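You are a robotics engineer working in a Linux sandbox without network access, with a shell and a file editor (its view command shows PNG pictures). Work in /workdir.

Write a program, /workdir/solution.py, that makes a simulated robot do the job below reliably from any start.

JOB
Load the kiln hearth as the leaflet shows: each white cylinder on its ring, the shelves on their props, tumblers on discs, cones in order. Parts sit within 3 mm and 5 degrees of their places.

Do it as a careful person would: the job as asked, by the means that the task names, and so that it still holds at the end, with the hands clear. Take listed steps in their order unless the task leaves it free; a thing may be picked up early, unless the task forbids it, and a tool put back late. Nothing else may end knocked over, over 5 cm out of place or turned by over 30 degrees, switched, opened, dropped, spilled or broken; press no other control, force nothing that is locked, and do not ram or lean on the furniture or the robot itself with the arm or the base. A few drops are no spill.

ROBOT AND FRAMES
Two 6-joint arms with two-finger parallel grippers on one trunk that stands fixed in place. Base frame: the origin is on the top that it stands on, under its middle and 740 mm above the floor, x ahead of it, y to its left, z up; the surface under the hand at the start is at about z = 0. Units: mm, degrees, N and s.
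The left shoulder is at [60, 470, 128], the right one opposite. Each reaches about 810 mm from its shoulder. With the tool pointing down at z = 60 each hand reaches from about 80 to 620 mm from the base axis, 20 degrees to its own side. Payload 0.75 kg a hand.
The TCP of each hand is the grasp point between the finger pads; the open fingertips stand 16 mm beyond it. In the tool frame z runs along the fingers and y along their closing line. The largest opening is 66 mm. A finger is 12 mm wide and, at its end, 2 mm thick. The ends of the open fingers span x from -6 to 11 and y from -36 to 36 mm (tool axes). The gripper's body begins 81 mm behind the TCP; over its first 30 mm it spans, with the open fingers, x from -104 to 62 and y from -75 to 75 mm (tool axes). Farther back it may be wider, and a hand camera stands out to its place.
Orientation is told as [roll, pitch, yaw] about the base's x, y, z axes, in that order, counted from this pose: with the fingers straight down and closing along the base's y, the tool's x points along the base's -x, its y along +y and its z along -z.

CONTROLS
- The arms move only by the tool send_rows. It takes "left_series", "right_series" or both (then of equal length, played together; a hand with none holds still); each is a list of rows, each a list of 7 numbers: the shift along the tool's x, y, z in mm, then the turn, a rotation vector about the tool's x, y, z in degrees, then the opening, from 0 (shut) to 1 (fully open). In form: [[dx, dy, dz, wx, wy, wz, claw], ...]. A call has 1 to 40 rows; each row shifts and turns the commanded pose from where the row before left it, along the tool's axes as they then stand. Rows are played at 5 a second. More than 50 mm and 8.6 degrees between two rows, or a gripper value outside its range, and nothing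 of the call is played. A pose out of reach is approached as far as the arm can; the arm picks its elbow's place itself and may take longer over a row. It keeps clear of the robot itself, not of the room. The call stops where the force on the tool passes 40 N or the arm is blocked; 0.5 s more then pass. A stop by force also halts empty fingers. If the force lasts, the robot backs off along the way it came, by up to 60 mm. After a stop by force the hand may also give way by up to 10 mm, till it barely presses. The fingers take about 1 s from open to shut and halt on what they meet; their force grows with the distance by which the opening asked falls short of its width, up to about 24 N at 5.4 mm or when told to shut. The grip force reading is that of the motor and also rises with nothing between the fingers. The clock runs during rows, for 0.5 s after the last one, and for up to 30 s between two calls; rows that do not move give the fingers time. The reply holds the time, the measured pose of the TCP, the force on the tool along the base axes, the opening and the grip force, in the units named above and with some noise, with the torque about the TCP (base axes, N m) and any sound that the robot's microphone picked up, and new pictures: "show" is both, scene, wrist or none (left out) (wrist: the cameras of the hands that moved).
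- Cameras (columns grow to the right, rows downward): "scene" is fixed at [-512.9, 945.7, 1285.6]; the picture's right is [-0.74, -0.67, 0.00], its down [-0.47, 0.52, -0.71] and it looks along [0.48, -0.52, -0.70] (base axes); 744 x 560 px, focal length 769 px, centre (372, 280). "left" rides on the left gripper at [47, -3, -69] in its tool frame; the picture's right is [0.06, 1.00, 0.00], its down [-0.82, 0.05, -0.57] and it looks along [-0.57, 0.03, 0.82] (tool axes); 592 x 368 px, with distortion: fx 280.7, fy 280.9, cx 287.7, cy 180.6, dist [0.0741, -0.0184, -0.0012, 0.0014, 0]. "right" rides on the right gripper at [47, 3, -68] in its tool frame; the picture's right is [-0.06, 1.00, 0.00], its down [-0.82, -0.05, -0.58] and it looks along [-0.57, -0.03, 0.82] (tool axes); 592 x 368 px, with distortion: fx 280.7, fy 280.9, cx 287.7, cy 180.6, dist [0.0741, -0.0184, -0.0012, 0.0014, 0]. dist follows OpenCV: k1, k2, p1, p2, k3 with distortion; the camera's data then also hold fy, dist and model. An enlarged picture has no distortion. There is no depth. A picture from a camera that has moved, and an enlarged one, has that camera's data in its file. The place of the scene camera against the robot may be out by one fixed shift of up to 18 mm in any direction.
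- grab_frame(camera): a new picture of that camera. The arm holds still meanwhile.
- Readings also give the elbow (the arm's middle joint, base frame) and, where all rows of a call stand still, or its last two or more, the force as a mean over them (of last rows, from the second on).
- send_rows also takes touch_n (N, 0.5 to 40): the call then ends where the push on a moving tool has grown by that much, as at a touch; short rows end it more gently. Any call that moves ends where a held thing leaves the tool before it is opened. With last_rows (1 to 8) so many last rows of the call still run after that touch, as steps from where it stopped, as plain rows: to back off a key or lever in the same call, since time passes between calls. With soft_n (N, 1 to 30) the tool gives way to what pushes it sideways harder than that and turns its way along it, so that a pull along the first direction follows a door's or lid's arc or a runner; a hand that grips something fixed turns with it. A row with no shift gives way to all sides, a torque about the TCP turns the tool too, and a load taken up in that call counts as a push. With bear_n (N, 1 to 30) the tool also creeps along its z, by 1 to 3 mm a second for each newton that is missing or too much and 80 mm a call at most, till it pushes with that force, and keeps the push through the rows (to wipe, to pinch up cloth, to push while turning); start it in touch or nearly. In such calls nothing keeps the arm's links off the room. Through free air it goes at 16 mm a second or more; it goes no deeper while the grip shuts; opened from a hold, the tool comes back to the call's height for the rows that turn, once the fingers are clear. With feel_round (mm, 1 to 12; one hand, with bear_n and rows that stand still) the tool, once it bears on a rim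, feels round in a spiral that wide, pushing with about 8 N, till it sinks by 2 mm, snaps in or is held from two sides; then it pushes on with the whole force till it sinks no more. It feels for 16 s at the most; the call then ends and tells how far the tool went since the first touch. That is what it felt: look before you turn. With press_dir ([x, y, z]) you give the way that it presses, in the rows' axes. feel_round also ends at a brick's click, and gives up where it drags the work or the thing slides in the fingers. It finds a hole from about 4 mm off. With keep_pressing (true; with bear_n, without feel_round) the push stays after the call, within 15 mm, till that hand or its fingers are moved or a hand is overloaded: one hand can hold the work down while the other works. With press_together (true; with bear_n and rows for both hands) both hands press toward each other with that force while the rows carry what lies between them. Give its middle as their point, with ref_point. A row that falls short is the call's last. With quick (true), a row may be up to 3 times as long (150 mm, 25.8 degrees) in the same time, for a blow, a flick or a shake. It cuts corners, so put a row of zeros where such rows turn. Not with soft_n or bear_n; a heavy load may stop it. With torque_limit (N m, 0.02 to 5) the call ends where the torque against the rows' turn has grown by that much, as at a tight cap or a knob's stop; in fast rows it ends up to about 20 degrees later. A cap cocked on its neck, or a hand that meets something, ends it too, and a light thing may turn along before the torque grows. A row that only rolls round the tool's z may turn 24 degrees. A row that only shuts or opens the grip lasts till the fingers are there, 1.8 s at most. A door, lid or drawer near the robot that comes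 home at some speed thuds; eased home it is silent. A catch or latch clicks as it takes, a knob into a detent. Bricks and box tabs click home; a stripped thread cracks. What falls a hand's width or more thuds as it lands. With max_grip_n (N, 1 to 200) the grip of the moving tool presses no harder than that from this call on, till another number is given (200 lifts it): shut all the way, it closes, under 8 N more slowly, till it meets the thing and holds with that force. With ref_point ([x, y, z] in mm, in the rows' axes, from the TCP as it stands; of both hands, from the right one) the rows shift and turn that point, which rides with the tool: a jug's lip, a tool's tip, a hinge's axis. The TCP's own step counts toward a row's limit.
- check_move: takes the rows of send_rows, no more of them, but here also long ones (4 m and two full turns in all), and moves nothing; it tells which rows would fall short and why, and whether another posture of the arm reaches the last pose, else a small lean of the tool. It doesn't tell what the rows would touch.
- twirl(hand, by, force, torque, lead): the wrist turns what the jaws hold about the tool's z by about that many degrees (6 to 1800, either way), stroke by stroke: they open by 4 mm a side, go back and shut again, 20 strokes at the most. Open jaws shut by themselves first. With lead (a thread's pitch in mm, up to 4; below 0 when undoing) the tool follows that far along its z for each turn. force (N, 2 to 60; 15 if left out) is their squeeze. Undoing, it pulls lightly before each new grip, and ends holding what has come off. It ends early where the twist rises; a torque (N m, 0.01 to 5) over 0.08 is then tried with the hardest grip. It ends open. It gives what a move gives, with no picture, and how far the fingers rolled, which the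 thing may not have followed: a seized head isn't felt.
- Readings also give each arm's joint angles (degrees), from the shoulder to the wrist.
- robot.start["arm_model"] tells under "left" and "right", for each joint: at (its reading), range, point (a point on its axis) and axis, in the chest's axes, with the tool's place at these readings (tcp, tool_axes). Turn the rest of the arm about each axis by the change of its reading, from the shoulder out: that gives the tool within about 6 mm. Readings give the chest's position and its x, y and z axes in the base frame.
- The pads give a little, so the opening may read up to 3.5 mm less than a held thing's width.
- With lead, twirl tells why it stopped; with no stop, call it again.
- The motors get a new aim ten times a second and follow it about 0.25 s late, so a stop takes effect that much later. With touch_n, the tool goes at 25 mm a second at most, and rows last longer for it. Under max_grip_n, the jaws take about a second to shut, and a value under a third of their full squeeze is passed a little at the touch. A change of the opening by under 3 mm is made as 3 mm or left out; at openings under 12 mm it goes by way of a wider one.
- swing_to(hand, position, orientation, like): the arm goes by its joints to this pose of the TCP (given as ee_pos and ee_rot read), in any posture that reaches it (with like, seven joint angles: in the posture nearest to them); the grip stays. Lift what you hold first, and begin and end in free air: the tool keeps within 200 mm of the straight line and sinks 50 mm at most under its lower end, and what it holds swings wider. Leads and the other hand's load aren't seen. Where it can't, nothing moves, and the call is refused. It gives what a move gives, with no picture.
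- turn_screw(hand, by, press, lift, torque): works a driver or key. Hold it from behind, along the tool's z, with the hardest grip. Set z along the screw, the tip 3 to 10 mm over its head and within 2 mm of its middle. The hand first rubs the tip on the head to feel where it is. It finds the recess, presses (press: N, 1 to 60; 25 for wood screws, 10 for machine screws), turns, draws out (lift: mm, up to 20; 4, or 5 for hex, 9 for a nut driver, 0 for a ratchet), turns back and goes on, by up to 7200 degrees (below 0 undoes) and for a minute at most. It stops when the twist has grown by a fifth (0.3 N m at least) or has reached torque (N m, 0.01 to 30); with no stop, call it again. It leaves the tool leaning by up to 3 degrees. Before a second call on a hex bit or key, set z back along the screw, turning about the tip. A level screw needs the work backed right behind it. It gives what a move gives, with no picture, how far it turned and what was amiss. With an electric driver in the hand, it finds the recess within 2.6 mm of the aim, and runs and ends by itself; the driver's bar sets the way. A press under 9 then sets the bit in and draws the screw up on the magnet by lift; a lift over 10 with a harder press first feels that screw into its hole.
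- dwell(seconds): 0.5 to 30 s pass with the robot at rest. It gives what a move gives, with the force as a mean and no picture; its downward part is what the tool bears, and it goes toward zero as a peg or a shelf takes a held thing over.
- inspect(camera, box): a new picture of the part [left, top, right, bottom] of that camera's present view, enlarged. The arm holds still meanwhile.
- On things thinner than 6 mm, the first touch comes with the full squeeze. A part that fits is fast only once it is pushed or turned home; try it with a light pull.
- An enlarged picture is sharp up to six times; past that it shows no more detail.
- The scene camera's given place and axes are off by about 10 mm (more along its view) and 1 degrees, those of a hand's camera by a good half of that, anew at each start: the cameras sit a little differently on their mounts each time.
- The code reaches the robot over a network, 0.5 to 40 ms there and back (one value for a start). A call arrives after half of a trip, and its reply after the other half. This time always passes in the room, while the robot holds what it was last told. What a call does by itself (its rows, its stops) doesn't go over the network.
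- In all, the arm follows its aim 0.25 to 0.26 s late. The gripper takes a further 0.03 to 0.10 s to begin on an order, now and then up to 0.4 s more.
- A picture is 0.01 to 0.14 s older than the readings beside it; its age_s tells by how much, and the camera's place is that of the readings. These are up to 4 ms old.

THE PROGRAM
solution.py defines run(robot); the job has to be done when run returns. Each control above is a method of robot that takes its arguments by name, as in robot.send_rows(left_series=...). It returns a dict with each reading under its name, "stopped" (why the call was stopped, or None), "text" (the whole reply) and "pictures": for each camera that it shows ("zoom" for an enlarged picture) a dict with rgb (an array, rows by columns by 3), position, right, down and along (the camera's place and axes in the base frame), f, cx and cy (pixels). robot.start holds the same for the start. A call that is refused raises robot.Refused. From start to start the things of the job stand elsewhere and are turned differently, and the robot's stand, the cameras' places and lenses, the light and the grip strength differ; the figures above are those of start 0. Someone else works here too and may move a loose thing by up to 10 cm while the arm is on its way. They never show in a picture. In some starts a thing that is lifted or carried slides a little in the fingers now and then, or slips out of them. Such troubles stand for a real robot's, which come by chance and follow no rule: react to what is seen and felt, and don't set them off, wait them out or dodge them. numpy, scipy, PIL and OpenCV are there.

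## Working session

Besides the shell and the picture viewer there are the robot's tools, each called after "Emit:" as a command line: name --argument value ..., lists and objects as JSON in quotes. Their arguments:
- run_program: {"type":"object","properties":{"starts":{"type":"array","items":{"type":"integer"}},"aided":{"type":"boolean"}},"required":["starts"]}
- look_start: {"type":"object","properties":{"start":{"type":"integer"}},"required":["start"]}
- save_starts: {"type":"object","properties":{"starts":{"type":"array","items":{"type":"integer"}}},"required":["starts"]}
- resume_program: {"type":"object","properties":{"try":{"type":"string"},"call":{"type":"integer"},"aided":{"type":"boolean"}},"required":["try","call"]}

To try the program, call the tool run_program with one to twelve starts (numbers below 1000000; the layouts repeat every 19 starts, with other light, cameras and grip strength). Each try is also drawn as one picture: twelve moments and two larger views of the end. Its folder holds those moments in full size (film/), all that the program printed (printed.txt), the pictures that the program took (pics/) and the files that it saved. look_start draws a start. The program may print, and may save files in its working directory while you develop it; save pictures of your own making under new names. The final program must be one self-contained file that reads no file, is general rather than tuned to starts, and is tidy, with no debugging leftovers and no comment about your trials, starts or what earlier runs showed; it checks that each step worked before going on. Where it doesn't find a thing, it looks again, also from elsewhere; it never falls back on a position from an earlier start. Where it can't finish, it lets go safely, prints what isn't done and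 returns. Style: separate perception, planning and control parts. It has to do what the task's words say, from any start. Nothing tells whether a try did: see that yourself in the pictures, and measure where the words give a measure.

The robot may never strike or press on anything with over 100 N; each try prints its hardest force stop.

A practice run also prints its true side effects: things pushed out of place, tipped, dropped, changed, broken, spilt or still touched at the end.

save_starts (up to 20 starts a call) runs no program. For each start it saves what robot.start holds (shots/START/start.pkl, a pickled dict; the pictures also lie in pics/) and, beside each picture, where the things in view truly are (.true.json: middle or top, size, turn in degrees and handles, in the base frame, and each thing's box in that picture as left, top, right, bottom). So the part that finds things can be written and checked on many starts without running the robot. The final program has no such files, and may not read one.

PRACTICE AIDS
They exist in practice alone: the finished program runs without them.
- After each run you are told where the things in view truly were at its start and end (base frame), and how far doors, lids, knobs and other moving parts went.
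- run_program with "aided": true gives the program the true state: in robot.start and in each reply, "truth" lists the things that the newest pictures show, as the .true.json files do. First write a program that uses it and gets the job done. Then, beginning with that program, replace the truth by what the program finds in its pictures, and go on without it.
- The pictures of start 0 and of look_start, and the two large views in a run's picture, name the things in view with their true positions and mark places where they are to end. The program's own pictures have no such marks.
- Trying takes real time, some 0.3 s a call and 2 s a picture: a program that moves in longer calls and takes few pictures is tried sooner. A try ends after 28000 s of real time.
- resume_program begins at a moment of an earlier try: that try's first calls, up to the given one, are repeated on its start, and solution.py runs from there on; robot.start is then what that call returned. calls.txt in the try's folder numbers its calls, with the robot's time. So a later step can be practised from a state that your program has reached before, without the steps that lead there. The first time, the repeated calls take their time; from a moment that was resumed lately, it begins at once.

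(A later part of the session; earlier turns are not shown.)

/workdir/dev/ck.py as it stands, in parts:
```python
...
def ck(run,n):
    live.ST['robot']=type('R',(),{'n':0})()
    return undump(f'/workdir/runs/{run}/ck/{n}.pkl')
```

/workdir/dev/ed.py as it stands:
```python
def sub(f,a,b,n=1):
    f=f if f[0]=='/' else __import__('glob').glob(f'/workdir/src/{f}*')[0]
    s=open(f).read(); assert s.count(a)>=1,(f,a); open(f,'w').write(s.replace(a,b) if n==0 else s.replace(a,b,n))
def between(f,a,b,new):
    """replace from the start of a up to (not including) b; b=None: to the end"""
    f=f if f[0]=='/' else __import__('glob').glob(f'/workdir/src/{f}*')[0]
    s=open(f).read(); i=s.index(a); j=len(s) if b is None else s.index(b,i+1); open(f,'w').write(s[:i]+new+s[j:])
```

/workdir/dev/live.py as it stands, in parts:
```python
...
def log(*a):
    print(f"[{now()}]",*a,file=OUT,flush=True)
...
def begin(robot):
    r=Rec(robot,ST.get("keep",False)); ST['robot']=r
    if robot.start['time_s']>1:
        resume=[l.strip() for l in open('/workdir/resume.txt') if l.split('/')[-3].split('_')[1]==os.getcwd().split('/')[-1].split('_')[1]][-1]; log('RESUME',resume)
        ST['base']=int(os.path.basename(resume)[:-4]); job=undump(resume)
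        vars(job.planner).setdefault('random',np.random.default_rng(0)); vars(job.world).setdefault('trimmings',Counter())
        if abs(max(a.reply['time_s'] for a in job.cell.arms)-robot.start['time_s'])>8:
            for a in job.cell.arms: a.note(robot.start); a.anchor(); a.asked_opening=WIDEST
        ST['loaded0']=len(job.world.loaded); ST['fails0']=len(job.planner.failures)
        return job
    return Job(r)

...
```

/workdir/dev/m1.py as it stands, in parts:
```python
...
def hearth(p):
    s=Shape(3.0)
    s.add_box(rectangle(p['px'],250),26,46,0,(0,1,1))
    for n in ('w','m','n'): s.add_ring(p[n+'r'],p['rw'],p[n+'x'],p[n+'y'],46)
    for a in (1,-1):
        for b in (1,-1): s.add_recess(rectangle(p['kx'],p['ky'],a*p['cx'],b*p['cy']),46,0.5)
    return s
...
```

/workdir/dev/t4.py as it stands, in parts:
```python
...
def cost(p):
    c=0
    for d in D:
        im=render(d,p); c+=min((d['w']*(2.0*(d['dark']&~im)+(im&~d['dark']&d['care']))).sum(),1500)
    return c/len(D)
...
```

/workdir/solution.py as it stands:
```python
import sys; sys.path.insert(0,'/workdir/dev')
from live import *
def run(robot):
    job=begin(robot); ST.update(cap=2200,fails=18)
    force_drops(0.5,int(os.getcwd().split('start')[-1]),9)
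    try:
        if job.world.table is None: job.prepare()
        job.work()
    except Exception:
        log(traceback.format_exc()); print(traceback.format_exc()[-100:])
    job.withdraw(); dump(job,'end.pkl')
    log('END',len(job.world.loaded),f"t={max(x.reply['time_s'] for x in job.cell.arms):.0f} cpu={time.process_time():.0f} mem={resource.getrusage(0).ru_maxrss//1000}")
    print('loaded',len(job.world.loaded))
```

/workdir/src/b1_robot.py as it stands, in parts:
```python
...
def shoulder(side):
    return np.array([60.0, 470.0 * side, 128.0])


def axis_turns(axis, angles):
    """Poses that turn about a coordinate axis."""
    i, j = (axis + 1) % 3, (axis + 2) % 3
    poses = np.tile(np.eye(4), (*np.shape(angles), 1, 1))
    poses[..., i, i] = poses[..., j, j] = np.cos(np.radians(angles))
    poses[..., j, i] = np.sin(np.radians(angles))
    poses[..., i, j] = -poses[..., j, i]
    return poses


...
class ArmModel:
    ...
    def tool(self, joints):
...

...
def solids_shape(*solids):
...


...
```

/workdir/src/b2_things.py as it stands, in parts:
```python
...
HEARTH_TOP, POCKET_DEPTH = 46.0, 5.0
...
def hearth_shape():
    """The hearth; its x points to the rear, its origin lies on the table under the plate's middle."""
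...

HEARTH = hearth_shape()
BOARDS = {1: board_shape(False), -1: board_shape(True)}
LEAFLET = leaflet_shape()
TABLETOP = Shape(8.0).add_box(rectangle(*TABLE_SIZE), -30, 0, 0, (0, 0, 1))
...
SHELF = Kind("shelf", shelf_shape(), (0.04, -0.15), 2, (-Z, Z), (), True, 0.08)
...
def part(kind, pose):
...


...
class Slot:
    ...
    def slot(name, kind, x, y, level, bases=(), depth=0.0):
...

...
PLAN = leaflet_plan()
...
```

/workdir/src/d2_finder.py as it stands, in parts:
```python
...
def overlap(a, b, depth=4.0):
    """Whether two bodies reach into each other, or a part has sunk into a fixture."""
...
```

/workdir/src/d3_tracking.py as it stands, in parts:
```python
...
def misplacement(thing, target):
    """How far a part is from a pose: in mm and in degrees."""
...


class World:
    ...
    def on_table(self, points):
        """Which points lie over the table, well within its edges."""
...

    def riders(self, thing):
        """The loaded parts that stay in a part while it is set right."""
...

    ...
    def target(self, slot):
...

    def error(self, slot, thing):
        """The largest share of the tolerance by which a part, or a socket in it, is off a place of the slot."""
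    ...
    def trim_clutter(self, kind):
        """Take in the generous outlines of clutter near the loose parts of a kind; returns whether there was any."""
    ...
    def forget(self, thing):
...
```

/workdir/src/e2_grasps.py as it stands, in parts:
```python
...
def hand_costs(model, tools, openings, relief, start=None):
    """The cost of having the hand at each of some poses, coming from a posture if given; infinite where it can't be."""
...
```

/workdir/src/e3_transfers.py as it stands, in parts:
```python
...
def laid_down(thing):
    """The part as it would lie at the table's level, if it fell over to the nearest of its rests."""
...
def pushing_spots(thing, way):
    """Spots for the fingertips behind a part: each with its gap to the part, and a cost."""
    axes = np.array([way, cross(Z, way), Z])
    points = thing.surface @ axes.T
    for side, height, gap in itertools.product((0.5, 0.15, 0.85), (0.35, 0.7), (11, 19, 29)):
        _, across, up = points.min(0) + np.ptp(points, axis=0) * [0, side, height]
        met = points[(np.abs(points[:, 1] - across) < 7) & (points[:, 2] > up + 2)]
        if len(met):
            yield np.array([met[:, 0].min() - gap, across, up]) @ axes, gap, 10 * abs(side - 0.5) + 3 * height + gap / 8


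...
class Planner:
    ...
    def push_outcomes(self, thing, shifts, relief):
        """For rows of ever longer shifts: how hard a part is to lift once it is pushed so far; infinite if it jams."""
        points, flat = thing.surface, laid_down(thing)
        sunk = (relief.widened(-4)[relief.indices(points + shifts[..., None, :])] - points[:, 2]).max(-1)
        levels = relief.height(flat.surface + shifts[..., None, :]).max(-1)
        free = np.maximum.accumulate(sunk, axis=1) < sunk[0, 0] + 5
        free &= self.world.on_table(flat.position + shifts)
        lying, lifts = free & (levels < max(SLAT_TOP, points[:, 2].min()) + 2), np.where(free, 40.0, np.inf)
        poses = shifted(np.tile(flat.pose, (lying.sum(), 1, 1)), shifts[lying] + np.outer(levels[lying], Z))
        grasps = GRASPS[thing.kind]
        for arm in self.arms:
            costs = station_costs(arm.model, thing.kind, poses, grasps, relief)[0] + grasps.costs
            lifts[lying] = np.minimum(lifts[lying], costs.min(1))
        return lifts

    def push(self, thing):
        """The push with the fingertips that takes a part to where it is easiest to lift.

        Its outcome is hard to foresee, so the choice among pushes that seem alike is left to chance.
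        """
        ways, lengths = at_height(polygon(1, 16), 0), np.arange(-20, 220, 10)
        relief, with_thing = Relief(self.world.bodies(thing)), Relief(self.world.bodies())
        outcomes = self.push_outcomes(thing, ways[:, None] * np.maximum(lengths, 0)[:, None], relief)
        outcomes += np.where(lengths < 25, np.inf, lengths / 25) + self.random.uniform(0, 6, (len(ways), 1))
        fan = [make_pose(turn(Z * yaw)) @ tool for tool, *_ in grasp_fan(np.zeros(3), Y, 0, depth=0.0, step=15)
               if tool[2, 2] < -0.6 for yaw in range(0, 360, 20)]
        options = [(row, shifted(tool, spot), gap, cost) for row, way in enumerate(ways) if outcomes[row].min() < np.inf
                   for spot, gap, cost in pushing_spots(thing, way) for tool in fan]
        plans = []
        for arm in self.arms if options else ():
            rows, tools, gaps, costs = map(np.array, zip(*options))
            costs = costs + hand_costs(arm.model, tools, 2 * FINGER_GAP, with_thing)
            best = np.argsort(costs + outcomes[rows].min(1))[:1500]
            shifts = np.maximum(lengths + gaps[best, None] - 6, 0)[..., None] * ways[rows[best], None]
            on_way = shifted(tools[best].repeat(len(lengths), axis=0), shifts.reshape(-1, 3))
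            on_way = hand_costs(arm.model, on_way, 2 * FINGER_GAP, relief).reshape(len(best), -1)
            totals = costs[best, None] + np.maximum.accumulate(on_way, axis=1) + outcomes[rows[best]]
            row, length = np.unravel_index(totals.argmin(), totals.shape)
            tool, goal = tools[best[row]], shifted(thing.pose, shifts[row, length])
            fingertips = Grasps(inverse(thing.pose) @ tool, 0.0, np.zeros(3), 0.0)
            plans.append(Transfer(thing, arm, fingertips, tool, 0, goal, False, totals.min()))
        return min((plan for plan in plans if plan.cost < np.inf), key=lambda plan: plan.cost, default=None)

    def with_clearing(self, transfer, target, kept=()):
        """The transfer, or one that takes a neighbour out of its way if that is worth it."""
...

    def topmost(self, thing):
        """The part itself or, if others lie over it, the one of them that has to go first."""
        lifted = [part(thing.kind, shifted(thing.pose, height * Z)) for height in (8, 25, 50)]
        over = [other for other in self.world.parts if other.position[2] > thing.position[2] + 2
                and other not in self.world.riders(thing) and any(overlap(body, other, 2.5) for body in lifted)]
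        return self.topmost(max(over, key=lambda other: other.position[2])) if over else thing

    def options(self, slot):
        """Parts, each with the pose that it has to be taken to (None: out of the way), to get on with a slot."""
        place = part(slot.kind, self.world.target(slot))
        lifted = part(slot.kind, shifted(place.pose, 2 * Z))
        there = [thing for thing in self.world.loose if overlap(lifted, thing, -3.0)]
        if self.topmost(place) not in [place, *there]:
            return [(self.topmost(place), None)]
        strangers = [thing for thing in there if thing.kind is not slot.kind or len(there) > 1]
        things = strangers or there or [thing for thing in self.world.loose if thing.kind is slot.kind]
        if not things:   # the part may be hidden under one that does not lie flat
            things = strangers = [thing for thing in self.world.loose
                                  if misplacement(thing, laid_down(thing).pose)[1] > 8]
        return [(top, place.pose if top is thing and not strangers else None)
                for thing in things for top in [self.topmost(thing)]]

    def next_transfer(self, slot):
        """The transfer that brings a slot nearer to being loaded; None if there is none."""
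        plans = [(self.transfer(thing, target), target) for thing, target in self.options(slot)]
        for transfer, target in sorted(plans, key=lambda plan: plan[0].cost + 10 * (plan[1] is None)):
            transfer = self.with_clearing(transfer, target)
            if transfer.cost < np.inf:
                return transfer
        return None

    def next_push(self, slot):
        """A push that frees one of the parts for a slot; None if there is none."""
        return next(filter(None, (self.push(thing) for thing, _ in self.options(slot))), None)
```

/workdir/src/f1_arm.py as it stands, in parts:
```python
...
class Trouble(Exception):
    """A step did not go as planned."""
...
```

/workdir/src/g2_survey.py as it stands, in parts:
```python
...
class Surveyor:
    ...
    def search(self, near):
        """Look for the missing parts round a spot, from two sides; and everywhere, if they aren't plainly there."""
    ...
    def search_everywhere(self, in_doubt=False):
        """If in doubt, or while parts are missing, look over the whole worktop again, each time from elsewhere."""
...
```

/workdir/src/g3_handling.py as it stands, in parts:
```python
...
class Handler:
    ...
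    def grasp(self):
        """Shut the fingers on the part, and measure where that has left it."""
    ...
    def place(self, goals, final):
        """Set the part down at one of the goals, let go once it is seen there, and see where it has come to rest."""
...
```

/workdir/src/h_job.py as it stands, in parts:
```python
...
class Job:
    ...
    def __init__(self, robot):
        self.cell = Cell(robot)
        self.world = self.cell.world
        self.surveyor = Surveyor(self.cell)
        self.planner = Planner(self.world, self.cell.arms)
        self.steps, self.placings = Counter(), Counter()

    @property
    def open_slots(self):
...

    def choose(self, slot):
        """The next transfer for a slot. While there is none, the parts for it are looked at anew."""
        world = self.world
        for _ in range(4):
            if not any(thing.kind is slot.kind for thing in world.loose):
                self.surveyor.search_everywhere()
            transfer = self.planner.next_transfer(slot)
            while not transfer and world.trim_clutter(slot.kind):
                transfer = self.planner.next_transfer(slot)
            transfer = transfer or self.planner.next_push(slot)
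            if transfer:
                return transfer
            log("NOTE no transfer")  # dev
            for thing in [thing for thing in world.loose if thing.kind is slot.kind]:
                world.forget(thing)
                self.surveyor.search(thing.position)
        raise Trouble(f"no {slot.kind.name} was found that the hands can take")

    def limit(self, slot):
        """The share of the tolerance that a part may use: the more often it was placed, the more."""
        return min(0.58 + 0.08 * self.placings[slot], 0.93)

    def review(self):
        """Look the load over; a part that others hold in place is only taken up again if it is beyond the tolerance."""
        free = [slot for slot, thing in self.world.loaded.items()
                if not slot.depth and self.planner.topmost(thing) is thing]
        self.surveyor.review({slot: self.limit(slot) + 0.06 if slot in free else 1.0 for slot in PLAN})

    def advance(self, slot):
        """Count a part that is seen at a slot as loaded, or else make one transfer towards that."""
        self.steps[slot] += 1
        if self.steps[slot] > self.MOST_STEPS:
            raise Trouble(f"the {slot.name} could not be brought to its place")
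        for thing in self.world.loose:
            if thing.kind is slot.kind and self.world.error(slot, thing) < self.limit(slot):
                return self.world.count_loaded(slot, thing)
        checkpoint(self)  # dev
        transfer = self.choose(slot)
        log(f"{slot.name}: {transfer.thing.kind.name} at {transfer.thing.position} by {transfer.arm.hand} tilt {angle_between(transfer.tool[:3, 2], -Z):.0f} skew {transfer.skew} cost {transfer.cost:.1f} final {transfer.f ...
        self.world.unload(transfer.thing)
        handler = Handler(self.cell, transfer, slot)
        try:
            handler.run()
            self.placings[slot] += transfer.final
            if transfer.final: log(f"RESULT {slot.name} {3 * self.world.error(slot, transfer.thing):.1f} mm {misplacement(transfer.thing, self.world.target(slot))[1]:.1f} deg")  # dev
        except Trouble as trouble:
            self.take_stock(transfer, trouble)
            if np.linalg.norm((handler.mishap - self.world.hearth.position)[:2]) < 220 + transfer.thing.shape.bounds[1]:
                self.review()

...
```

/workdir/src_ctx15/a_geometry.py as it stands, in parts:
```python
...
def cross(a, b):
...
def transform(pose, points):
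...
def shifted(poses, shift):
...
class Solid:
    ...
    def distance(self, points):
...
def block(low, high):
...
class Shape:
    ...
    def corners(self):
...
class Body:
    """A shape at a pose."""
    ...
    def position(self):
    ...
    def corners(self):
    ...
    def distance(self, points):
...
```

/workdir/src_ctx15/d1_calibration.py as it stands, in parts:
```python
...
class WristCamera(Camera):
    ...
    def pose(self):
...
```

View /workdir/pics/m.png

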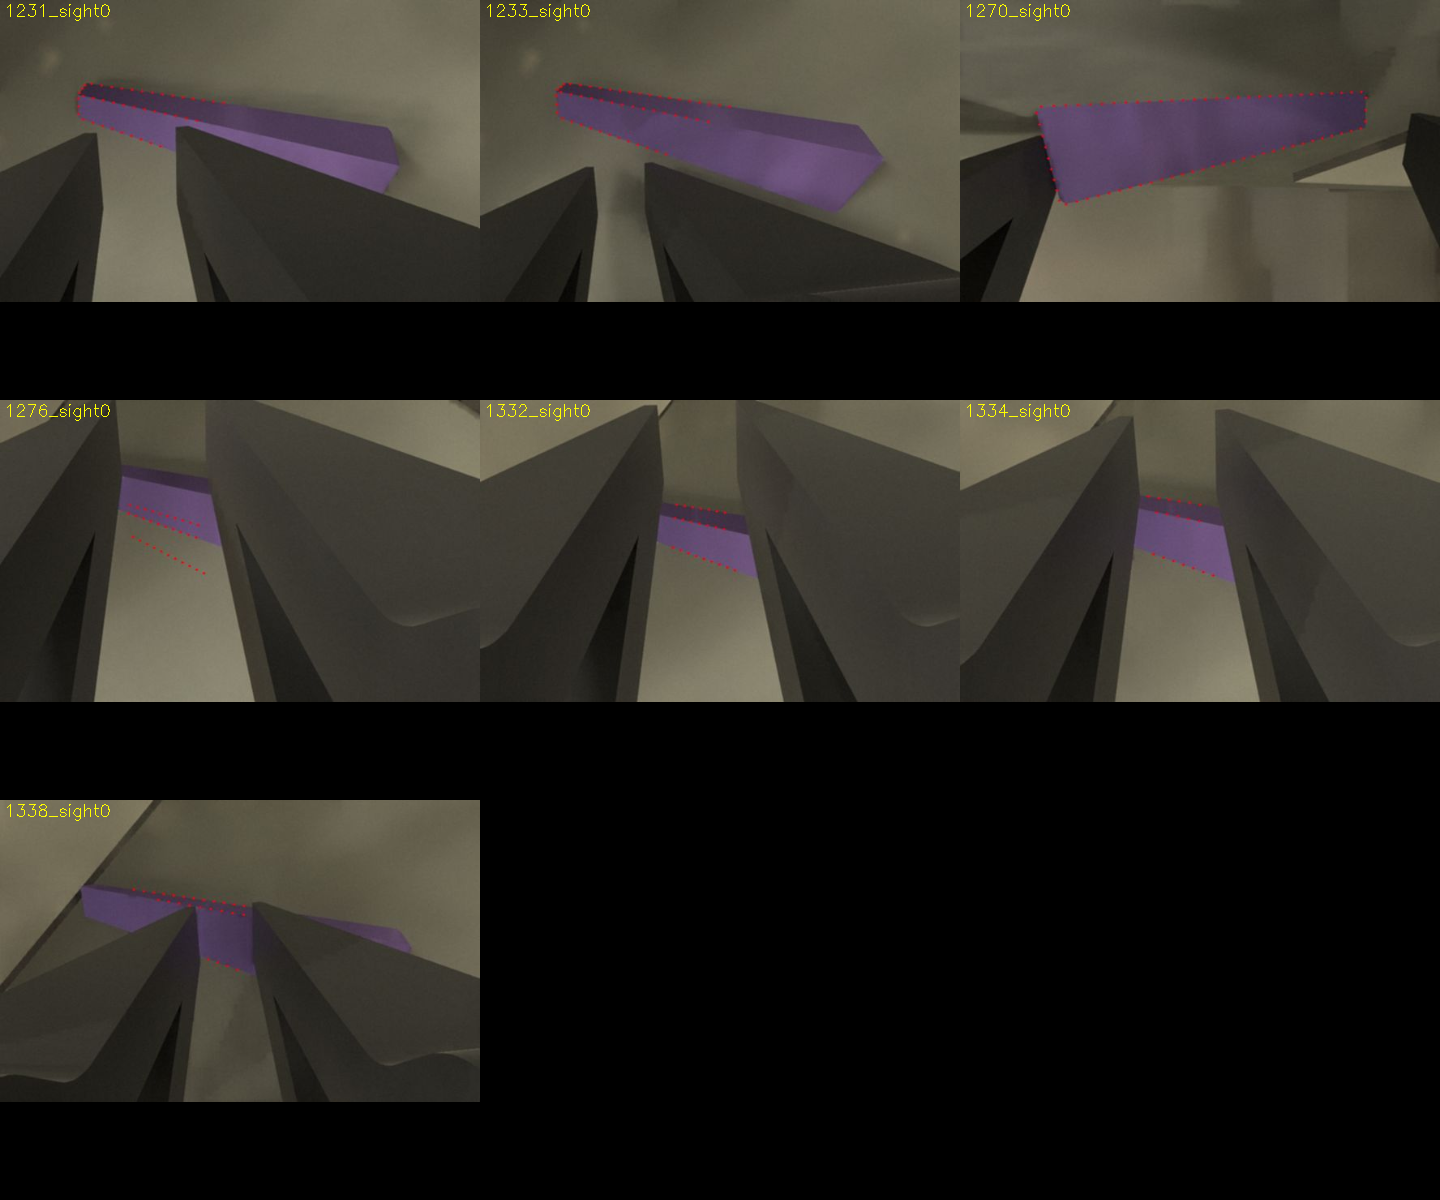

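```bash
cd /workdir; cat src/e2_grasps.py; cat dev/ck.py
```

```text
# ======================================================================================================
# Planning: grasps, and the room that they need
# ======================================================================================================

class Relief(HeightMap):
    """Tells quickly how much room there is for a hand coming from above."""

    MARGINS = np.array([0, 1.5, 3, 6, 12])
    UPWARD = 0.4   # a gap above a surface counts as 1 / UPWARD times as wide as one beside it

    def __init__(self, bodies):
        super().__init__([*bodies, *GUARDS])
        self.layers = np.array([self.widened(margin) + np.float32(self.UPWARD * margin) for margin in self.MARGINS])
        self.spikes = np.vstack([np.zeros((0, 3)), *(transform(body.pose, SPIKES[body.shape])
                                                     for body in bodies if body.shape in SPIKES)])

    def room(self, poses, points):
        """For each pose, the margin that the points (one set, or one for each pose) keep from the relief."""
        rooms = np.zeros(len(poses))
        for first in range(0, len(poses), 400):
            rows = slice(first, first + 400)
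            placed = transform_each(poses[rows], points if points.ndim == 2 else points[rows])
            cells = self.indices(placed)
            gaps = np.array([(placed[..., 2] - layer[cells]).min(1) for layer in self.layers])
            shares = np.clip(gaps[:-1] / np.maximum(gaps[:-1] - gaps[1:], 1e-6), 0, 1)
            rooms[rows] = np.diff(self.MARGINS) @ shares
        return rooms

    def hand_room(self, tools, opening):
        """The margin of the open hand. Thin parts could slip between its points, so theirs are tested against it."""
        rooms = self.room(tools, hand_points([opening])[0])
        offsets = self.spikes - tools[:, None, :3, 3]
        tool, spike = np.nonzero((dot(offsets, offsets) < 200 ** 2) & (rooms[:, None] > 0))
        points = np.einsum("kji,kj->ki", tools[tool, :3, :3], offsets[tool, spike])
        beside = np.column_stack([points[:, 0], np.abs(points[:, 1]) - opening / 2, points[:, 2]])
        for shape, growths, own in ((FINGER, FINGER_GROWTHS, beside), (PALM, PALM_GROWTHS, points)):
            for solid, growth in zip(shape.solids, growths):
                np.minimum.at(rooms, tool, solid.distance(own) - growth)
        return rooms

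    def free_spots(self, world, radius, near, count):
        """Level spots on the table or on its boards, well spread: roomy ones that are not far from some points."""
        steps = cv2.morphologyEx(self.heights, cv2.MORPH_GRADIENT, np.ones((3, 3), np.uint8)) > 1.0
        level, low = (cv2.distanceTransform((~mask).astype(np.uint8), cv2.DIST_L2, 5) * self.CELL
                      for mask in (steps, self.heights > SLAT_TOP + 1))
        spots = level_grid((340, 0), 260, 640, 10.0)
        cells = tuple(self.cells(spots).T)
        spots[:, 2] = self.heights[cells]
        rooms = np.where((level[cells] > radius + 6) & (low[cells] > radius + 14), np.minimum(low[cells], 90), 0)
        rooms[~world.on_table(spots)] = 0
        rooms[np.min([np.linalg.norm(spots - shoulder(side), axis=1) for side in SIDES.values()], axis=0) > 600] = 0
        rooms /= 1 + np.linalg.norm(spots[:, None] - near, axis=2).mean(1) / 500
        return spots[[column for _, column in best_ratings(rooms[None], spots, count, 60)]]


def spread_points(shape, spacings, growths):
    """Points on a shape's solids, each solid with its own spacing and grown by its own margin."""
    points = []
    for solid, spacing, growth in zip(shape.solids, spacings, growths):
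        _, first = np.unique(np.floor(solid.surface / spacing), axis=0, return_index=True)
        own = np.vstack([solid.corners, solid.surface[first]])
        points.append(own + growth * unit(own - solid.centre))
    return np.vstack(points)


FINGER_GROWTHS, PALM_GROWTHS = (0, 1, 3), (7, 5, 7, 7)
FINGER_POINTS = spread_points(FINGER, (5, 10, 20), FINGER_GROWTHS)
PALM_POINTS = spread_points(PALM, (20, 16, 20, 40), PALM_GROWTHS)
SPIKES = {kind.shape: spread_points(kind.shape, (14, 14, 14), (0, 0, 0)) for kind in (TILE, *CONES)}
LINK_POINTS = {index: spread_points(LINKS[index], (60, 60), (12, 12)) for index in (2, 3, 4)}
FINGER_GAP = 5.0       # between each finger and the part on the way down to it
HOVER = 55.0           # how far above a grasp or a place the hand stops to look
STEEPEST = 58.0        # the tool's largest angle from pointing down
TIGHTEST = 1.0         # the least room between the hand and other things
RELAY_COST = 5.0
SKEWS = (0, 7, -7, 14, -14)


def hand_points(openings):
    fingers = FINGER_POINTS + np.asarray(openings)[:, None, None] / 2 * Y
    palms = np.broadcast_to(PALM_POINTS, (len(fingers), *PALM_POINTS.shape))
    return np.concatenate([fingers, fingers * [1, -1, 1], palms], axis=1)


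@dataclass
class Grasps:
    """Poses of the tool in a part's frame, with the width held, the spot touched and a cost for each."""
    tools: np.ndarray
    widths: np.ndarray
    contacts: np.ndarray
    costs: np.ndarray

    def __getitem__(self, index):
        return Grasps(*(column[index] for column in vars(self).values()))

    @property
    def openings(self):
        return np.minimum(self.widths + 2 * FINGER_GAP, WIDEST)

    def skewed(self, angle):
        """The same grasps with the tool leaning along its closing line; the part rights itself between the pads."""
        lifts = np.maximum(self.openings / 2 * np.sin(np.radians(abs(angle))) - 2.5, 0)
        lifted = shifted(self.tools, -lifts[:, None] * self.tools[:, :3, 2])
        return replace(self, tools=lifted @ motion(np.array([0, 0, 0, angle, 0, 0]), PADS))


def grasp_fan(contact, closing, width, cost=0.0, depth=7.0, floor=None, step=10):
    """Grasps that close along one line, coming from all round it; the fingertips stay above a floor, if given."""
    for angle in range(0, 360, step):
        approach = turn(closing * angle) @ (X if closing[2] else -Z)
        rotation = np.column_stack([cross(closing, approach), closing, approach])
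        tool = make_pose(rotation, contact - rotation @ [1.5, 0, FINGERTIP - depth])
        if floor is not None and approach[2] < 0:
            tool[2, 3] += max(0.0, floor - transform(tool, FINGER.solids[0].corners)[:, 2].min())
        if floor is None or approach[2] < -0.5:
            yield tool, width, contact, cost


def cone_fans():
    """Across a face and the opposite edge.

    A lying cone's faces slope too much to lift it by. It is lifted from end to end or, where it overhangs a step,
    by the two edges of the face that it lies on.
    """
    def radius(z):
        return np.interp(z, (-30, 30), CONE_RADII)

    lying, fans = YELLOW.resting(YELLOW.rests[1], 0, 0, 0, 0), []
    for side in (1, -1):
        fans += [grasp_fan(np.array([radius(z) / 4, 0, z]), side * X, 1.5 * radius(z), cost)
                 for z, cost in ((6, 0), (16, 1), (-2, 2.5))]
        fans += [grasp_fan(np.array([-radius(z) / 2, 0, z]), side * Y, 3 ** 0.5 * radius(z), cost, depth=4.5)
                 for z, cost in ((9, 5), (15, 6), (2, 6.5))]
        endwise = grasp_fan(np.zeros(3), side * X, 60.0, 6.0, depth=0.0, floor=1.3)
        fans.append([(inverse(lying) @ tool, *rest) for tool, *rest in endwise])
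    return fans


def grasps_of(kind):
    width, length, height = np.ptp(kind.shape.corners, axis=0)
    if kind is DISC:
        fans = [grasp_fan(-1.5 * Z, Y, width, depth=3.0, floor=-2.4)]
    elif kind is SHELF:
        fans = [grasp_fan(y * Y, X, width, cost + abs(y) / 6, depth, floor, 5)
                for depth, floor, cost in ((8.0, -9.0, 0.0), (3.0, -3.4, 3.0)) for y in (0, 12, -12)]
    elif kind is PLAQUE:
        fans = [grasp_fan(y * Y, side * X, width, abs(y) / 12, depth=5.0) for y in (0, 15, -15) for side in (1, -1)]
        fans += [grasp_fan(z * Z, side * X, width, 0.2, depth=2.8) for z in (1.2, -1.2) for side in (1, -1)]
        fans += [grasp_fan(y * Y, side * Z, height, 2.0) for y in (17, -17) for side in (1, -1)]
    elif kind is PROP:
        fans = [grasp_fan(z * Z, axis, size, cost + extra) for z, cost in ((24, 0.0), (30, 0.8), (12, 0.5), (0, 1.0))
                for axis, size, extra in ((Y, length, 0.0), (X, width, 0.5))]
    elif kind is TILE:
        fans = [grasp_fan(z * Z, axis, size, cost + extra) for z, cost in ((5, 0.0), (11, 0.7), (-9, 1.5))
                for axis, size, extra in ((X, 7.0, 0.0), (Y, length, 2.0))]
        fans += [grasp_fan(-13 * Z, Y, length, 3.5, depth=4.0, step=5)]
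    elif kind in CONES:
        fans = cone_fans()
    else:
        fans = [grasp_fan(z * Z, Y, width, cost)
                for z, cost in ((height / 2 - 13, 0.0), (height / 2 - 7, 0.8), (0, 0.8), (13 - height / 2, 1.5))]
    grasps = Grasps(*(np.array(column, float) for column in zip(*itertools.chain(*fans))))
    backs = hand_points(grasps.widths)[:, hand_points([0])[0, :, 2] < -45]
    return grasps[Body(kind.shape, np.eye(4)).distance(transform_each(grasps.tools, backs)).min(1) > 3]


GRASPS = {kind: grasps_of(kind) for kind in KINDS}


def leeway(joints):
    """The joints' room; that of a nearly straight elbow counts for less, as it yields little reach."""
    return np.fmin(joint_room(joints), 0.4 * (joints[:, 2] - USABLE_JOINTS[0, 2]))


def hand_costs(model, tools, openings, relief, start=None):
    """The cost of having the hand at each of some poses, coming from a posture if given; infinite where it can't be."""
    joints, costs, rooms = model.rough_joints(tools), np.full(len(tools), np.inf), np.zeros(len(tools))
    reach = np.minimum(leeway(joints), leeway(model.rough_joints(shifted(tools, HOVER * Z))))
    for opening in np.unique(openings):
        same = (openings == opening) & (reach > 1.5)
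        rooms[same] = relief.hand_room(tools[same], opening)
    roomy = rooms > TIGHTEST
    frames = model.frames(joints[roomy])
    for index, points in LINK_POINTS.items():
        rooms[roomy] = np.minimum(rooms[roomy], relief.room(frames[:, index], points))
    roomy = rooms > TIGHTEST
    tools, joints, reach, rooms = (column[roomy] for column in (tools, joints, reach, rooms))
    costs[roomy] = ((angle_between(tools[:, :3, 2], -Z) / 32) ** 2 + (7 / reach) ** 2 + (5.5 / rooms) ** 2
                    + (angle_between(tools[:, :3, :3] @ model.mount[:3, 2], -Z) / 62) ** 4
                    + (0 if start is None else travel(start, joints) / 250))
    return costs


def station_costs(model, kind, poses, grasps, relief, start=None):
    """The cost of each grasp (columns) on the part at each pose (rows), and its best tool pose among the symmetries."""
    turned = poses[:, None] @ kind.symmetries
    approaches = turned[..., 2, :3] @ grasps.tools[:, :3, 2].T
    slopes = np.degrees(np.arcsin(np.clip(np.abs(turned[..., 2, :3] @ grasps.tools[:, :3, 1].T), 0, 1)))
    station, symmetry, grasp = np.nonzero((approaches < -np.cos(np.radians(STEEPEST))) & (slopes < 32))
    tools = turned[station, symmetry] @ grasps.tools[grasp]
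    levers = np.einsum("kij,kj->ki", turned[station, symmetry, :3, :3], grasps.contacts[grasp] - kind.mass_centre)
    costs = (hand_costs(model, tools, grasps.openings[grasp], relief, start)
             + (slopes[station, symmetry, grasp] / 12) ** 2
             + dot(levers[:, :2], levers[:, :2]) / 16 ** 2 + (np.minimum(levers[:, 2], 0) / 10) ** 2)
    least = np.full((len(poses), len(grasps.costs)), np.inf)
    best = np.zeros((*least.shape, 4, 4))
    order = np.argsort(-costs)
    least[station[order], grasp[order]], best[station[order], grasp[order]] = costs[order], tools[order]
    return least, best
"""offline access to checkpoints: job=ck('023_start21',1196)"""
import os,sys; sys.path.insert(0,'/workdir/dev'); os.makedirs('/tmp/ck',exist_ok=True); os.chdir('/tmp/ck')
import live
from live import *
def ck(run,n):
    live.ST['robot']=type('R',(),{'n':0})()
    return undump(f'/workdir/runs/{run}/ck/{n}.pkl')
```

```bash
cd /workdir/dev; cat > t8.py <<'EOF'
from ck import *
job=ck('052_start342',1644) if os.path.exists('/workdir/runs/052_start342/ck/1644.pkl') else ck('052_start342',1609)
F=[t for t,w in job.planner.failures if t.thing.kind is PURPLE]
for t in F:
    P=t.tool; tip=transform(P,FINGER.solids[0].corners[FINGER.solids[0].corners[:,2]>15])
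    print(t.grasp.widths,'tip z',tip[:,2].min().round(1),tip[:,2].max().round(1),'at',transform(P,16*Z),'axes z',P[:3,2],'y',P[:3,1],'to',t.goal[:3,3])
w=job.world; c=[t for t in w.loose if t.kind is PURPLE][0]
print(c.corners, w.fixtures[0].corners[:,:], w.table.pose[:3,3])
for b in w.clutter: print('clutter',b.corners.min(0),b.corners.max(0))
for b in w.boards: print('board',b.corners[:,:2].min(0),b.corners[:,:2].max(0))
EOF
python t8.py; ls ../runs/052_start342/film | tail -3
```

```text
9.795 tip z 27.7 33.5 at [ 643.48 -260.17   29.67] axes z [ 0.11  0.63 -0.77] y [ 0.99 -0.16 -0.  ] to [326.72  56.58 161.06]
0.0 tip z 3.2 7.7 at [ 616.58 -222.81    4.74] axes z [ 0.38  0.32 -0.87] y [ 0.64 -0.77  0.  ] to [ 696.28 -252.24    3.79]
60.0 tip z 1.6 8.4 at [ 676.79 -229.12    6.16] axes z [ 0.64  0.39 -0.66] y [-0.51  0.86  0.  ] to [ 460.   -230.     12.58]
60.0 tip z 2.9 9.8 at [ 673.68 -228.62    7.39] axes z [ 0.6   0.46 -0.65] y [-0.56  0.83  0.07] to [ 460.   -230.     12.58]
0.0 tip z 2.5 8.9 at [ 653.29 -223.51    4.63] axes z [ 0.54  0.45 -0.71] y [ 0.64 -0.77  0.  ] to [ 714.41 -245.27    3.95]
0.0 tip z 7.8 14.2 at [ 662.76 -204.65    9.93] axes z [ 0.54  0.45 -0.71] y [ 0.64 -0.77  0.  ] to [ 697.85 -268.69    3.7 ]
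0.0 tip z 7.9 14.2 at [ 662.61 -204.91    9.98] axes z [ 0.54  0.45 -0.71] y [ 0.64 -0.77  0.  ] to [ 693.65 -259.78    3.85]
0.0 tip z 7.8 14.2 at [ 664.25 -205.72    9.96] axes z [ 0.54  0.45 -0.71] y [ 0.64 -0.77  0.  ] to [ 694.75 -260.85    3.7 ]
0.0 tip z 7.9 14.2 at [ 664.15 -205.71    9.99] axes z [ 0.54  0.45 -0.71] y [ 0.64 -0.77  0.  ] to [ 694.6  -260.82    3.84]
0.0 tip z 7.8 14.2 at [ 663.86 -205.69    9.92] axes z [ 0.54  0.45 -0.71] y [ 0.64 -0.77  0.  ] to [ 694.06 -260.84    3.99]
0.0 tip z 7.8 14.2 at [ 665.49 -206.7     9.92] axes z [ 0.54  0.45 -0.71] y [ 0.64 -0.77  0.  ] to [ 695.53 -261.96    3.88]
0.0 tip z 7.8 14.2 at [ 662.24 -197.34    9.93] axes z [ 0.54  0.45 -0.71] y [ 0.64 -0.77  0.  ] to [ 699.82 -271.07    4.07]
0.0 tip z 8.1 14.4 at [ 667.05 -207.81   10.2 ] axes z [ 0.54  0.45 -0.71] y [ 0.64 -0.77  0.  ] to [ 698.15 -262.75    3.88]
0.0 tip z 8.1 14.5 at [ 667.24 -207.75   10.26] axes z [ 0.54  0.45 -0.71] y [ 0.64 -0.77  0.  ] to [ 698.37 -262.7     3.91]
[[ 686.38 -231.77   15.83]
 [ 694.61 -229.31    0.  ]
 [ 677.98 -236.2     0.53]
 [ 663.33 -176.87    6.03]
 [ 666.45 -175.94    0.01]
 [ 660.14 -178.55    0.21]] [[ 519.57  245.09    0.  ]
 [ 707.56  245.73    0.  ]
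 [ 685.56  245.65  252.  ]
 [ 520.99 -174.91    0.  ]
 [ 708.99 -174.27    0.  ]
 [ 686.99 -174.34  252.  ]] [335.77  33.65   0.  ]
clutter [240. 490.  -4.] [440. 690.  88.]
board [212.71 197.84] [504.57 459.92]
board [ 215.95 -391.93] [ 507.89 -129.76]
09_1382s.png
10_1703s.png
11_1966s.png
```

```bash
cd /workdir/dev; python - <<'EOF'
from ed import *
sub('e3','''    """Spots for the fingertips behind a part: each with its gap to the part, and a cost."""
    axes = np.array([way, cross(Z, way), Z])
    points = thing.surface @ axes.T
    for side, height, gap in itertools.product((0.5, 0.15, 0.85), (0.35, 0.7), (11, 19, 29)):
        _, across, up = points.min(0) + np.ptp(points, axis=0) * [0, side, height]
        met = points[(np.abs(points[:, 1] - across) < 7) & (points[:, 2] > up + 2)]
        if len(met):
            yield np.array([met[:, 0].min() - gap, across, up]) @ axes, gap, 10 * abs(side - 0.5) + 3 * height + gap / 8
''','''    """Spots for the fingertips behind a steep side of a part: each with its gap to the part, and a cost."""
    axes = np.array([way, cross(Z, way), Z])
    points = thing.surface @ axes.T
    for side, height, gap in itertools.product((0.5, 0.15, 0.85), (0.25, 0.4, 0.7), (11, 19, 29)):
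        _, across, up = points.min(0) + np.ptp(points, axis=0) * [0, side, height]
        lane = points[np.abs(points[:, 1] - across) < 7]
        back = lane[lane[:, 2] > up + 2, 0].min(initial=np.inf)
        if back < lane[:, 0].min(initial=np.inf) + 0.8 * (up - points[:, 2].min()) + 2:
            yield np.array([back - gap, across, up]) @ axes, gap, 10 * abs(side - 0.5) + 3 * height + gap / 8
''')
sub('e3','''            lifts[lying] = np.minimum(lifts[lying], costs.min(1))
        return lifts
''','''            lifts[lying] = np.minimum(lifts[lying], costs.min(1))
        return lifts + np.maximum(shoulder_distance(flat.position + shifts) - 560, 0) / 10
''')
sub('e3','''        plans = []
        for arm in self.arms if options else ():
            rows, tools, gaps, costs = map(np.array, zip(*options))
            costs = costs + hand_costs(arm.model, tools, 2 * FINGER_GAP, with_thing)
''','''        plans, tried = [], np.array([failed.tool[:3, 3] for failed, _ in self.failures]).reshape(-1, 3)
        for arm in self.arms if options else ():
            rows, tools, gaps, costs = map(np.array, zip(*options))
            costs = costs + hand_costs(arm.model, tools, 2 * FINGER_GAP, with_thing)
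            costs += 8 * (np.linalg.norm(tools[:, None, :3, 3] - tried, axis=2) < 12).sum(1)
''')
sub('e2','''        rooms[~world.on_table(spots)] = 0
        rooms[np.min([np.linalg.norm(spots - shoulder(side), axis=1) for side in SIDES.values()], axis=0) > 600] = 0
''','''        rooms[~world.on_table(spots) | (shoulder_distance(spots) > 600)] = 0
''')
sub('b1','''def axis_turns(''','''def shoulder_distance(points):
    return np.min([np.linalg.norm(points - shoulder(side), axis=-1) for side in SIDES.values()], axis=0)


def axis_turns(''')
EOF
cat > t8.py <<'EOF'
from ck import *
for n in (1227,1292,1330,1609):
  job=ck('052_start342',n); w=job.world; c=[t for t in w.loose if t.kind is PURPLE][0]
  print(n,c.position,c.pose[:3,2])
  for i in range(2):
    t0=time.time(); t=job.planner.push(c)
    if t is None: print('none'); continue
    P=t.tool; tip=transform(P,FINGER.solids[0].corners[FINGER.solids[0].corners[:,2]>15])
    print('   tip z',tip[:,2].min().round(1),'at',transform(P,16*Z),'axes z',P[:3,2],'to',t.goal[:3,3],round(t.cost,1),round(time.time()-t0,1))
EOF
python t8.py
```

```text
1227 [ 638.07 -228.13    3.79] [-0.39  0.92 -0.05]
   tip z 8.7 at [ 658.36 -231.31   10.22] axes z [ 0.25  0.43 -0.87] to [ 587.17 -351.01    3.79] 28.0 2.1
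   tip z 8.7 at [ 663.6  -240.98   10.22] axes z [ 0.38  0.32 -0.87] to [ 552.15 -263.72    3.79] 28.5 2.0
1292 [ 669.91 -201.25    3.7 ] [-0.37  0.93 -0.05]
   tip z 7.8 at [ 646.49 -214.5     9.93] axes z [ 0.54  0.45 -0.71] to [ 718.88 -221.53    3.7 ] 75.9 0.7
   tip z 7.8 at [ 646.49 -214.5     9.93] axes z [ 0.54  0.45 -0.71] to [ 718.88 -221.53    3.7 ] 75.6 0.8
1330 [ 669.54 -201.57    3.85] [-0.37  0.93 -0.05]
   tip z 7.9 at [ 646.31 -214.83    9.98] axes z [ 0.54  0.45 -0.71] to [ 718.51 -221.85    3.85] 75.5 0.8
   tip z 7.9 at [ 646.31 -214.83    9.98] axes z [ 0.54  0.45 -0.71] to [ 718.51 -221.85    3.85] 74.7 0.8
1609 [ 674.82 -204.77    3.77] [-0.38  0.92 -0.06]
   tip z 7.9 at [ 662.62 -220.5    12.14] axes z [ 0.54  0.45 -0.71] to [ 714.54 -221.23    3.77] 77.8 0.8
   tip z 7.9 at [ 662.62 -220.5    12.14] axes z [ 0.54  0.45 -0.71] to [ 714.54 -221.23    3.77] 75.1 0.8
```

```bash
cd /workdir/dev; sed -n 195,254p ../src/b2_things.py; python - <<'EOF'
from ed import *
sub('e3','''        back = lane[lane[:, 2] > up + 2, 0].min(initial=np.inf)
        if back < lane[:, 0].min(initial=np.inf) + 0.8 * (up - points[:, 2].min()) + 2:
            yield np.array([back - gap, across, up]) @ axes, gap, 10 * abs(side - 0.5) + 3 * height + gap / 8
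''','''        back = lane[lane[:, 2] > up + 3, 0].min(initial=np.inf)
        if back < lane[:, 0].min(initial=np.inf) + 0.8 * (up - points[:, 2].min()) + 3:
            yield np.array([back - gap, across, up]) @ axes, gap, 10 * abs(side - 0.5) + 5 * height + gap / 8
''')
sub('e3','''        things = strangers or there or [thing for thing in self.world.loose if thing.kind is slot.kind]
        if not things:   # the part may be hidden under one that does not lie flat
            things = strangers = [thing for thing in self.world.loose
                                  if misplacement(thing, laid_down(thing).pose)[1] > 8]
        return [(top, place.pose if top is thing and not strangers else None)
                for thing in things for top in [self.topmost(thing)]]
''','''        things = self.world.strays or strangers or there or [thing for thing in loose if thing.kind is slot.kind]
        if not things:   # the part may be hidden under one that does not lie flat
            things = [thing for thing in loose if misplacement(thing, laid_down(thing).pose)[1] > 8]
        return [(top, place.pose if top is thing and top.kind is slot.kind and there in ([], [top]) else None)
                for thing in things for top in [self.topmost(thing)]]
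''')
sub('e3','''        place = part(slot.kind, self.world.target(slot))
        lifted = part(slot.kind, shifted(place.pose, 2 * Z))
        there = [thing for thing in self.world.loose if overlap(lifted, thing, -3.0)]
''','''        place, loose = part(slot.kind, self.world.target(slot)), self.world.loose
        lifted = part(slot.kind, shifted(place.pose, 2 * Z))
        there = [thing for thing in loose if overlap(lifted, thing, -3.0)]
''')
sub('e3','''            if transfer.cost < np.inf:
                return transfer
        return None

    def next_push''','''            if transfer.cost < np.inf:
                return transfer
        for stray in self.world.strays:   # the load shuts it in, and has to make way
            gaps = {thing: thing.distance(stray.corners).min() for thing in self.world.loaded.values()}
            if min(gaps.values(), default=np.inf) < 70:
                return self.removal(min(gaps, key=gaps.get))
        return None

    def removal(self, thing):
        """The transfer that takes a part, or what lies over it, to a free spot; None if there is none."""
        transfer = self.with_clearing(self.transfer(self.topmost(thing), None), None)
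        return transfer if transfer.cost < np.inf else None

    def next_push''')
sub('d3','''    @property
    def supports(self):''','''    @property
    def strays(self):
        """The loose parts that have fallen on the hearth's plate, where a growing load would shut them in."""
        return [thing for thing in self.loose
                if Body(FIREBOX, self.hearth.pose).distance(thing.position[None])[0] < 0
                and min(self.error(slot, thing) for slot in PLAN if slot.kind is thing.kind) > 5]

    @property
    def supports(self):''')
sub('b2','''HEARTH = hearth_shape()
''','''HEARTH = hearth_shape()
FIREBOX = solids_shape(block((-88, -125, HEARTH_TOP), (88, 125, 100)))   # the space between hearth and shelves
''')
between('h','''    def choose(self, slot):''','''    def limit(self, slot):''','''    def choose(self, slot):
        """The next transfer for a slot. While there is none, the parts for it are looked at anew; in the end, None."""
        world = self.world
        for _ in range(3):
            if not any(thing.kind is slot.kind for thing in world.loose):
                self.surveyor.search_everywhere()
            transfer = self.planner.next_transfer(slot)
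            while not transfer and world.trim_clutter(slot.kind):
                transfer = self.planner.next_transfer(slot)
            transfer = transfer or self.planner.next_push(slot)
            if transfer:
                return transfer
            log("NOTE no transfer")  # dev
            for thing in [thing for thing in world.loose if thing.kind is slot.kind or thing in world.strays]:
                if thing in world.parts:
                    world.forget(thing)
                    self.surveyor.search(thing.position)
        return None

    def uncover(self, slot):
        """Take the shelves off again, once, to look under them for a slot's part."""
        def shelves():
            return [thing for thing in self.world.loaded.values() if thing.kind is SHELF]

        if slot.kind not in self.world.missing or self.uncovered or not shelves():
            raise Trouble(f"no {slot.kind.name} was found that the hands can take")
        self.uncovered = True
        for _ in range(self.MOST_STEPS):
            if shelves() and (transfer := self.planner.removal(shelves()[0])):
                self.carry_out(transfer, slot)
        self.surveyor.search(self.world.hearth.position)

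''')
sub('h','''        self.steps, self.placings = Counter(), Counter()
''','''        self.steps, self.placings = Counter(), Counter()
        self.uncovered = False
''')
sub('h','''        transfer = self.choose(slot)
        log(''','''        transfer = self.choose(slot)
        return self.carry_out(transfer, slot) if transfer else self.uncover(slot)

    def carry_out(self, transfer, slot):
        """Make a transfer. If it fails, take stock; and look the load over, if that happened near it."""
        log(''')
sub('live.py'and'h','XXXX','XXXX') if 0 else None
EOF
sed -i "s/vars(job.planner).setdefault('random',np.random.default_rng(0));/vars(job).setdefault('uncovered',False); vars(job.planner).setdefault('random',np.random.default_rng(0));/" live.py; cat ed.py; cat case_stub.py; sed -n 20,75p ../src/h_job.py
```

```text
def twins(thing, others):
    """A cone's mirror images in its faces share many edges with it; these are the ones that would rest better."""
    def oddness(pose):
        downs = -(pose @ thing.kind.symmetries)[:, 2, :3]
        lean = min(angle_between(downs, rest).min() for rest in thing.kind.rests)
        sunk = -min(body.distance(transform(pose, thing.shape.corners)).min() for body in supports)
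        return lean + 3 * max(sunk - 1, 0)

    if thing.kind not in CONES:
        return []
    supports = [GROUND, *(body for body in others if body.shape in (HEARTH, SHELF.shape, *BOARDS.values()))]
    foot, top = (np.array([-radius / 2, 0, z]) for radius, z in zip(CONE_RADII, (-30, 30)))
    images = thing.pose @ thing.kind.symmetries @ motion(np.append(np.zeros(3), 180 * unit(top - foot)), foot)
    return [part(thing.kind, pose) for pose in images if oddness(pose) < oddness(thing.pose) - 2]


@dataclass(eq=False)
class Slot:
    """A place in the leaflet: its pose in the hearth's frame, and the places that it rests on."""
    name: str
    kind: Kind
    pose: np.ndarray
    bases: tuple = ()
    depth: float = 0.0   # of the recess that it goes into

    @property
    def level(self):
        return transform(self.pose, self.kind.shape.corners)[:, 2].min()


def leaflet_plan():
    """The places in the order of the leaflet's steps."""
    def slot(name, kind, x, y, level, bases=(), depth=0.0):
        return Slot(name, kind, kind.resting(-Z, x, y, level - depth, 0), tuple(bases), depth)

    def top(base):
        return transform(base.pose, base.kind.shape.corners)[:, 2].max()

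    rows, sides = {"rear": 43, "front": -43}, {"left": 1, "right": -1}
    cups = [slot(kind.name, kind, *RINGS[ring][1:], HEARTH_TOP)
            for ring, kind in (("narrow", NARROW), ("wide", WIDE), ("medium", MEDIUM))]
    props = {(row, side): slot(f"{row} {side} prop", PROP, x, 94 * sides[side], HEARTH_TOP, (), POCKET_DEPTH)
             for side in ("right", "left") for row, x in rows.items()}
    rear, front = (slot(f"{row} shelf", SHELF, x, 0, top(props[row, "left"]), [props[row, side] for side in sides])
                   for row, x in rows.items())
    discs = [slot(f"{side} disc", DISC, 43, 55 * sign, top(rear), [rear]) for side, sign in sides.items()]
    tumblers = [slot(kind.name, kind, *disc.pose[:2, 3], top(disc), [disc]) for kind, disc in zip((GREEN, BLUE), discs)]
    plaque = slot("plaque", PLAQUE, -43, 40, top(front), [front])
    tile = slot("tile", TILE, -43, -65, top(front), [front])
    cones = [slot(kind.name, kind, -43, 40 + y, top(plaque), [plaque], SOCKET_DEPTH)
             for kind, y in zip(CONES, SOCKETS)]
    return [*cups, *props.values(), rear, front, *discs, *tumblers, plaque, tile, *cones]


PLAN = leaflet_plan()
LEVELS = {kind: np.array([0, BOARD_TOP, SLAT_TOP, *(slot.level for slot in PLAN if slot.kind in (kind, WIDE, DISC))])
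          for kind in KINDS}
LEVELS[SHELF] = LEVELS[SHELF][LEVELS[SHELF] != BOARD_TOP]   # on a board, the shelves lie on its slats
def sub(f,a,b,n=1):
    f=f if f[0]=='/' else __import__('glob').glob(f'/workdir/src/{f}*')[0]
    s=open(f).read(); assert s.count(a)>=1,(f,a); open(f,'w').write(s.replace(a,b) if n==0 else s.replace(a,b,n))
def between(f,a,b,new):
    """replace from the start of a up to (not including) b; b=None: to the end"""
    f=f if f[0]=='/' else __import__('glob').glob(f'/workdir/src/{f}*')[0]
    s=open(f).read(); i=s.index(a); j=len(s) if b is None else s.index(b,i+1); open(f,'w').write(s[:i]+new+s[j:])
import sys; sys.path.insert(0,'/workdir/dev')
from live import *
def run(robot):
    job=begin(robot); ST.update(cap=ST['base']+700,fails=8,until=ST['loaded0']+MORE)
    try:
        job.work()
    except Exception:
        log(traceback.format_exc()[-600:]); print(traceback.format_exc()[-100:])
    job.withdraw(); dump(job,'end.pkl')
    log('END',len(job.world.loaded),f"t={max(x.reply['time_s'] for x in job.cell.arms):.0f} cpu={time.process_time():.0f} mem={resource.getrusage(0).ru_maxrss//1000}")
    print('loaded',len(job.world.loaded))
MORE=int(open('/workdir/more.txt').read())
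    @property
    def open_slots(self):
        return [slot for slot in PLAN if slot not in self.world.loaded]

    def prepare(self):
        self.surveyor.calibrate()
        self.surveyor.survey()

    def choose(self, slot):
        """The next transfer for a slot. While there is none, the parts for it are looked at anew; in the end, None."""
        world = self.world
        for _ in range(3):
            if not any(thing.kind is slot.kind for thing in world.loose):
                self.surveyor.search_everywhere()
            transfer = self.planner.next_transfer(slot)
            while not transfer and world.trim_clutter(slot.kind):
                transfer = self.planner.next_transfer(slot)
            transfer = transfer or self.planner.next_push(slot)
            if transfer:
                return transfer
            log("NOTE no transfer")  # dev
            for thing in [thing for thing in world.loose if thing.kind is slot.kind or thing in world.strays]:
                if thing in world.parts:
                    world.forget(thing)
                    self.surveyor.search(thing.position)
        return None

    def uncover(self, slot):
        """Take the shelves off again, once, to look under them for a slot's part."""
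        def shelves():
            return [thing for thing in self.world.loaded.values() if thing.kind is SHELF]

        if slot.kind not in self.world.missing or self.uncovered or not shelves():
            raise Trouble(f"no {slot.kind.name} was found that the hands can take")
        self.uncovered = True
        for _ in range(self.MOST_STEPS):
            if shelves() and (transfer := self.planner.removal(shelves()[0])):
                self.carry_out(transfer, slot)
        self.surveyor.search(self.world.hearth.position)

    def limit(self, slot):
        """The share of the tolerance that a part may use: the more often it was placed, the more."""
        return min(0.58 + 0.08 * self.placings[slot], 0.93)

    def review(self):
        """Look the load over; a part that others hold in place is only taken up again if it is beyond the tolerance."""
        free = [slot for slot, thing in self.world.loaded.items()
                if not slot.depth and self.planner.topmost(thing) is thing]
        self.surveyor.review({slot: self.limit(slot) + 0.06 if slot in free else 1.0 for slot in PLAN})

    def advance(self, slot):
        """Count a part that is seen at a slot as loaded, or else make one transfer towards that."""
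        self.steps[slot] += 1
        if self.steps[slot] > self.MOST_STEPS:
            raise Trouble(f"the {slot.name} could not be brought to its place")
        for thing in self.world.loose:
```

```bash
cd /workdir/dev; python - <<'EOF'
from ed import *
between('e3','''    def topmost(self, thing):''','''    def options(self, slot):''','''    def topmost(self, thing, spare_riders=True):
        """The part itself or, if others lie over it, the one of them that has to go first."""
        lifted = [part(thing.kind, shifted(thing.pose, height * Z)) for height in (8, 25, 50)]
        spared = self.world.riders(thing) if spare_riders else []
        over = [other for other in self.world.parts if other.position[2] > thing.position[2] + 2
                and other not in spared and any(overlap(body, other, 2.5) for body in lifted)]
        return self.topmost(max(over, key=lambda other: other.position[2]), False) if over else thing

''')
sub('e3','self.transfer(self.topmost(thing), None), None)','self.transfer(self.topmost(thing, False), None), None)')
sub('/workdir/dev/case_stub.py',"cap=ST['base']+700","cap=ST['base']+CAP")
sub('/workdir/dev/case_stub.py',"MORE=int(open('/workdir/more.txt').read())","MORE,CAP=map(int,(open('/workdir/more.txt').read()+' 700').split()[:2])")
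EOF
cd ..; echo "1 2600" > more.txt; echo /workdir/runs/052_start355/ck/1445.pkl >> resume.txt; echo /workdir/runs/052_start342/ck/1227.pkl >> resume.txt; cp dev/case_stub.py solution.py; python -c "
import sys; sys.path.insert(0,'dev'); import lib"
```

```text
(no output)
```

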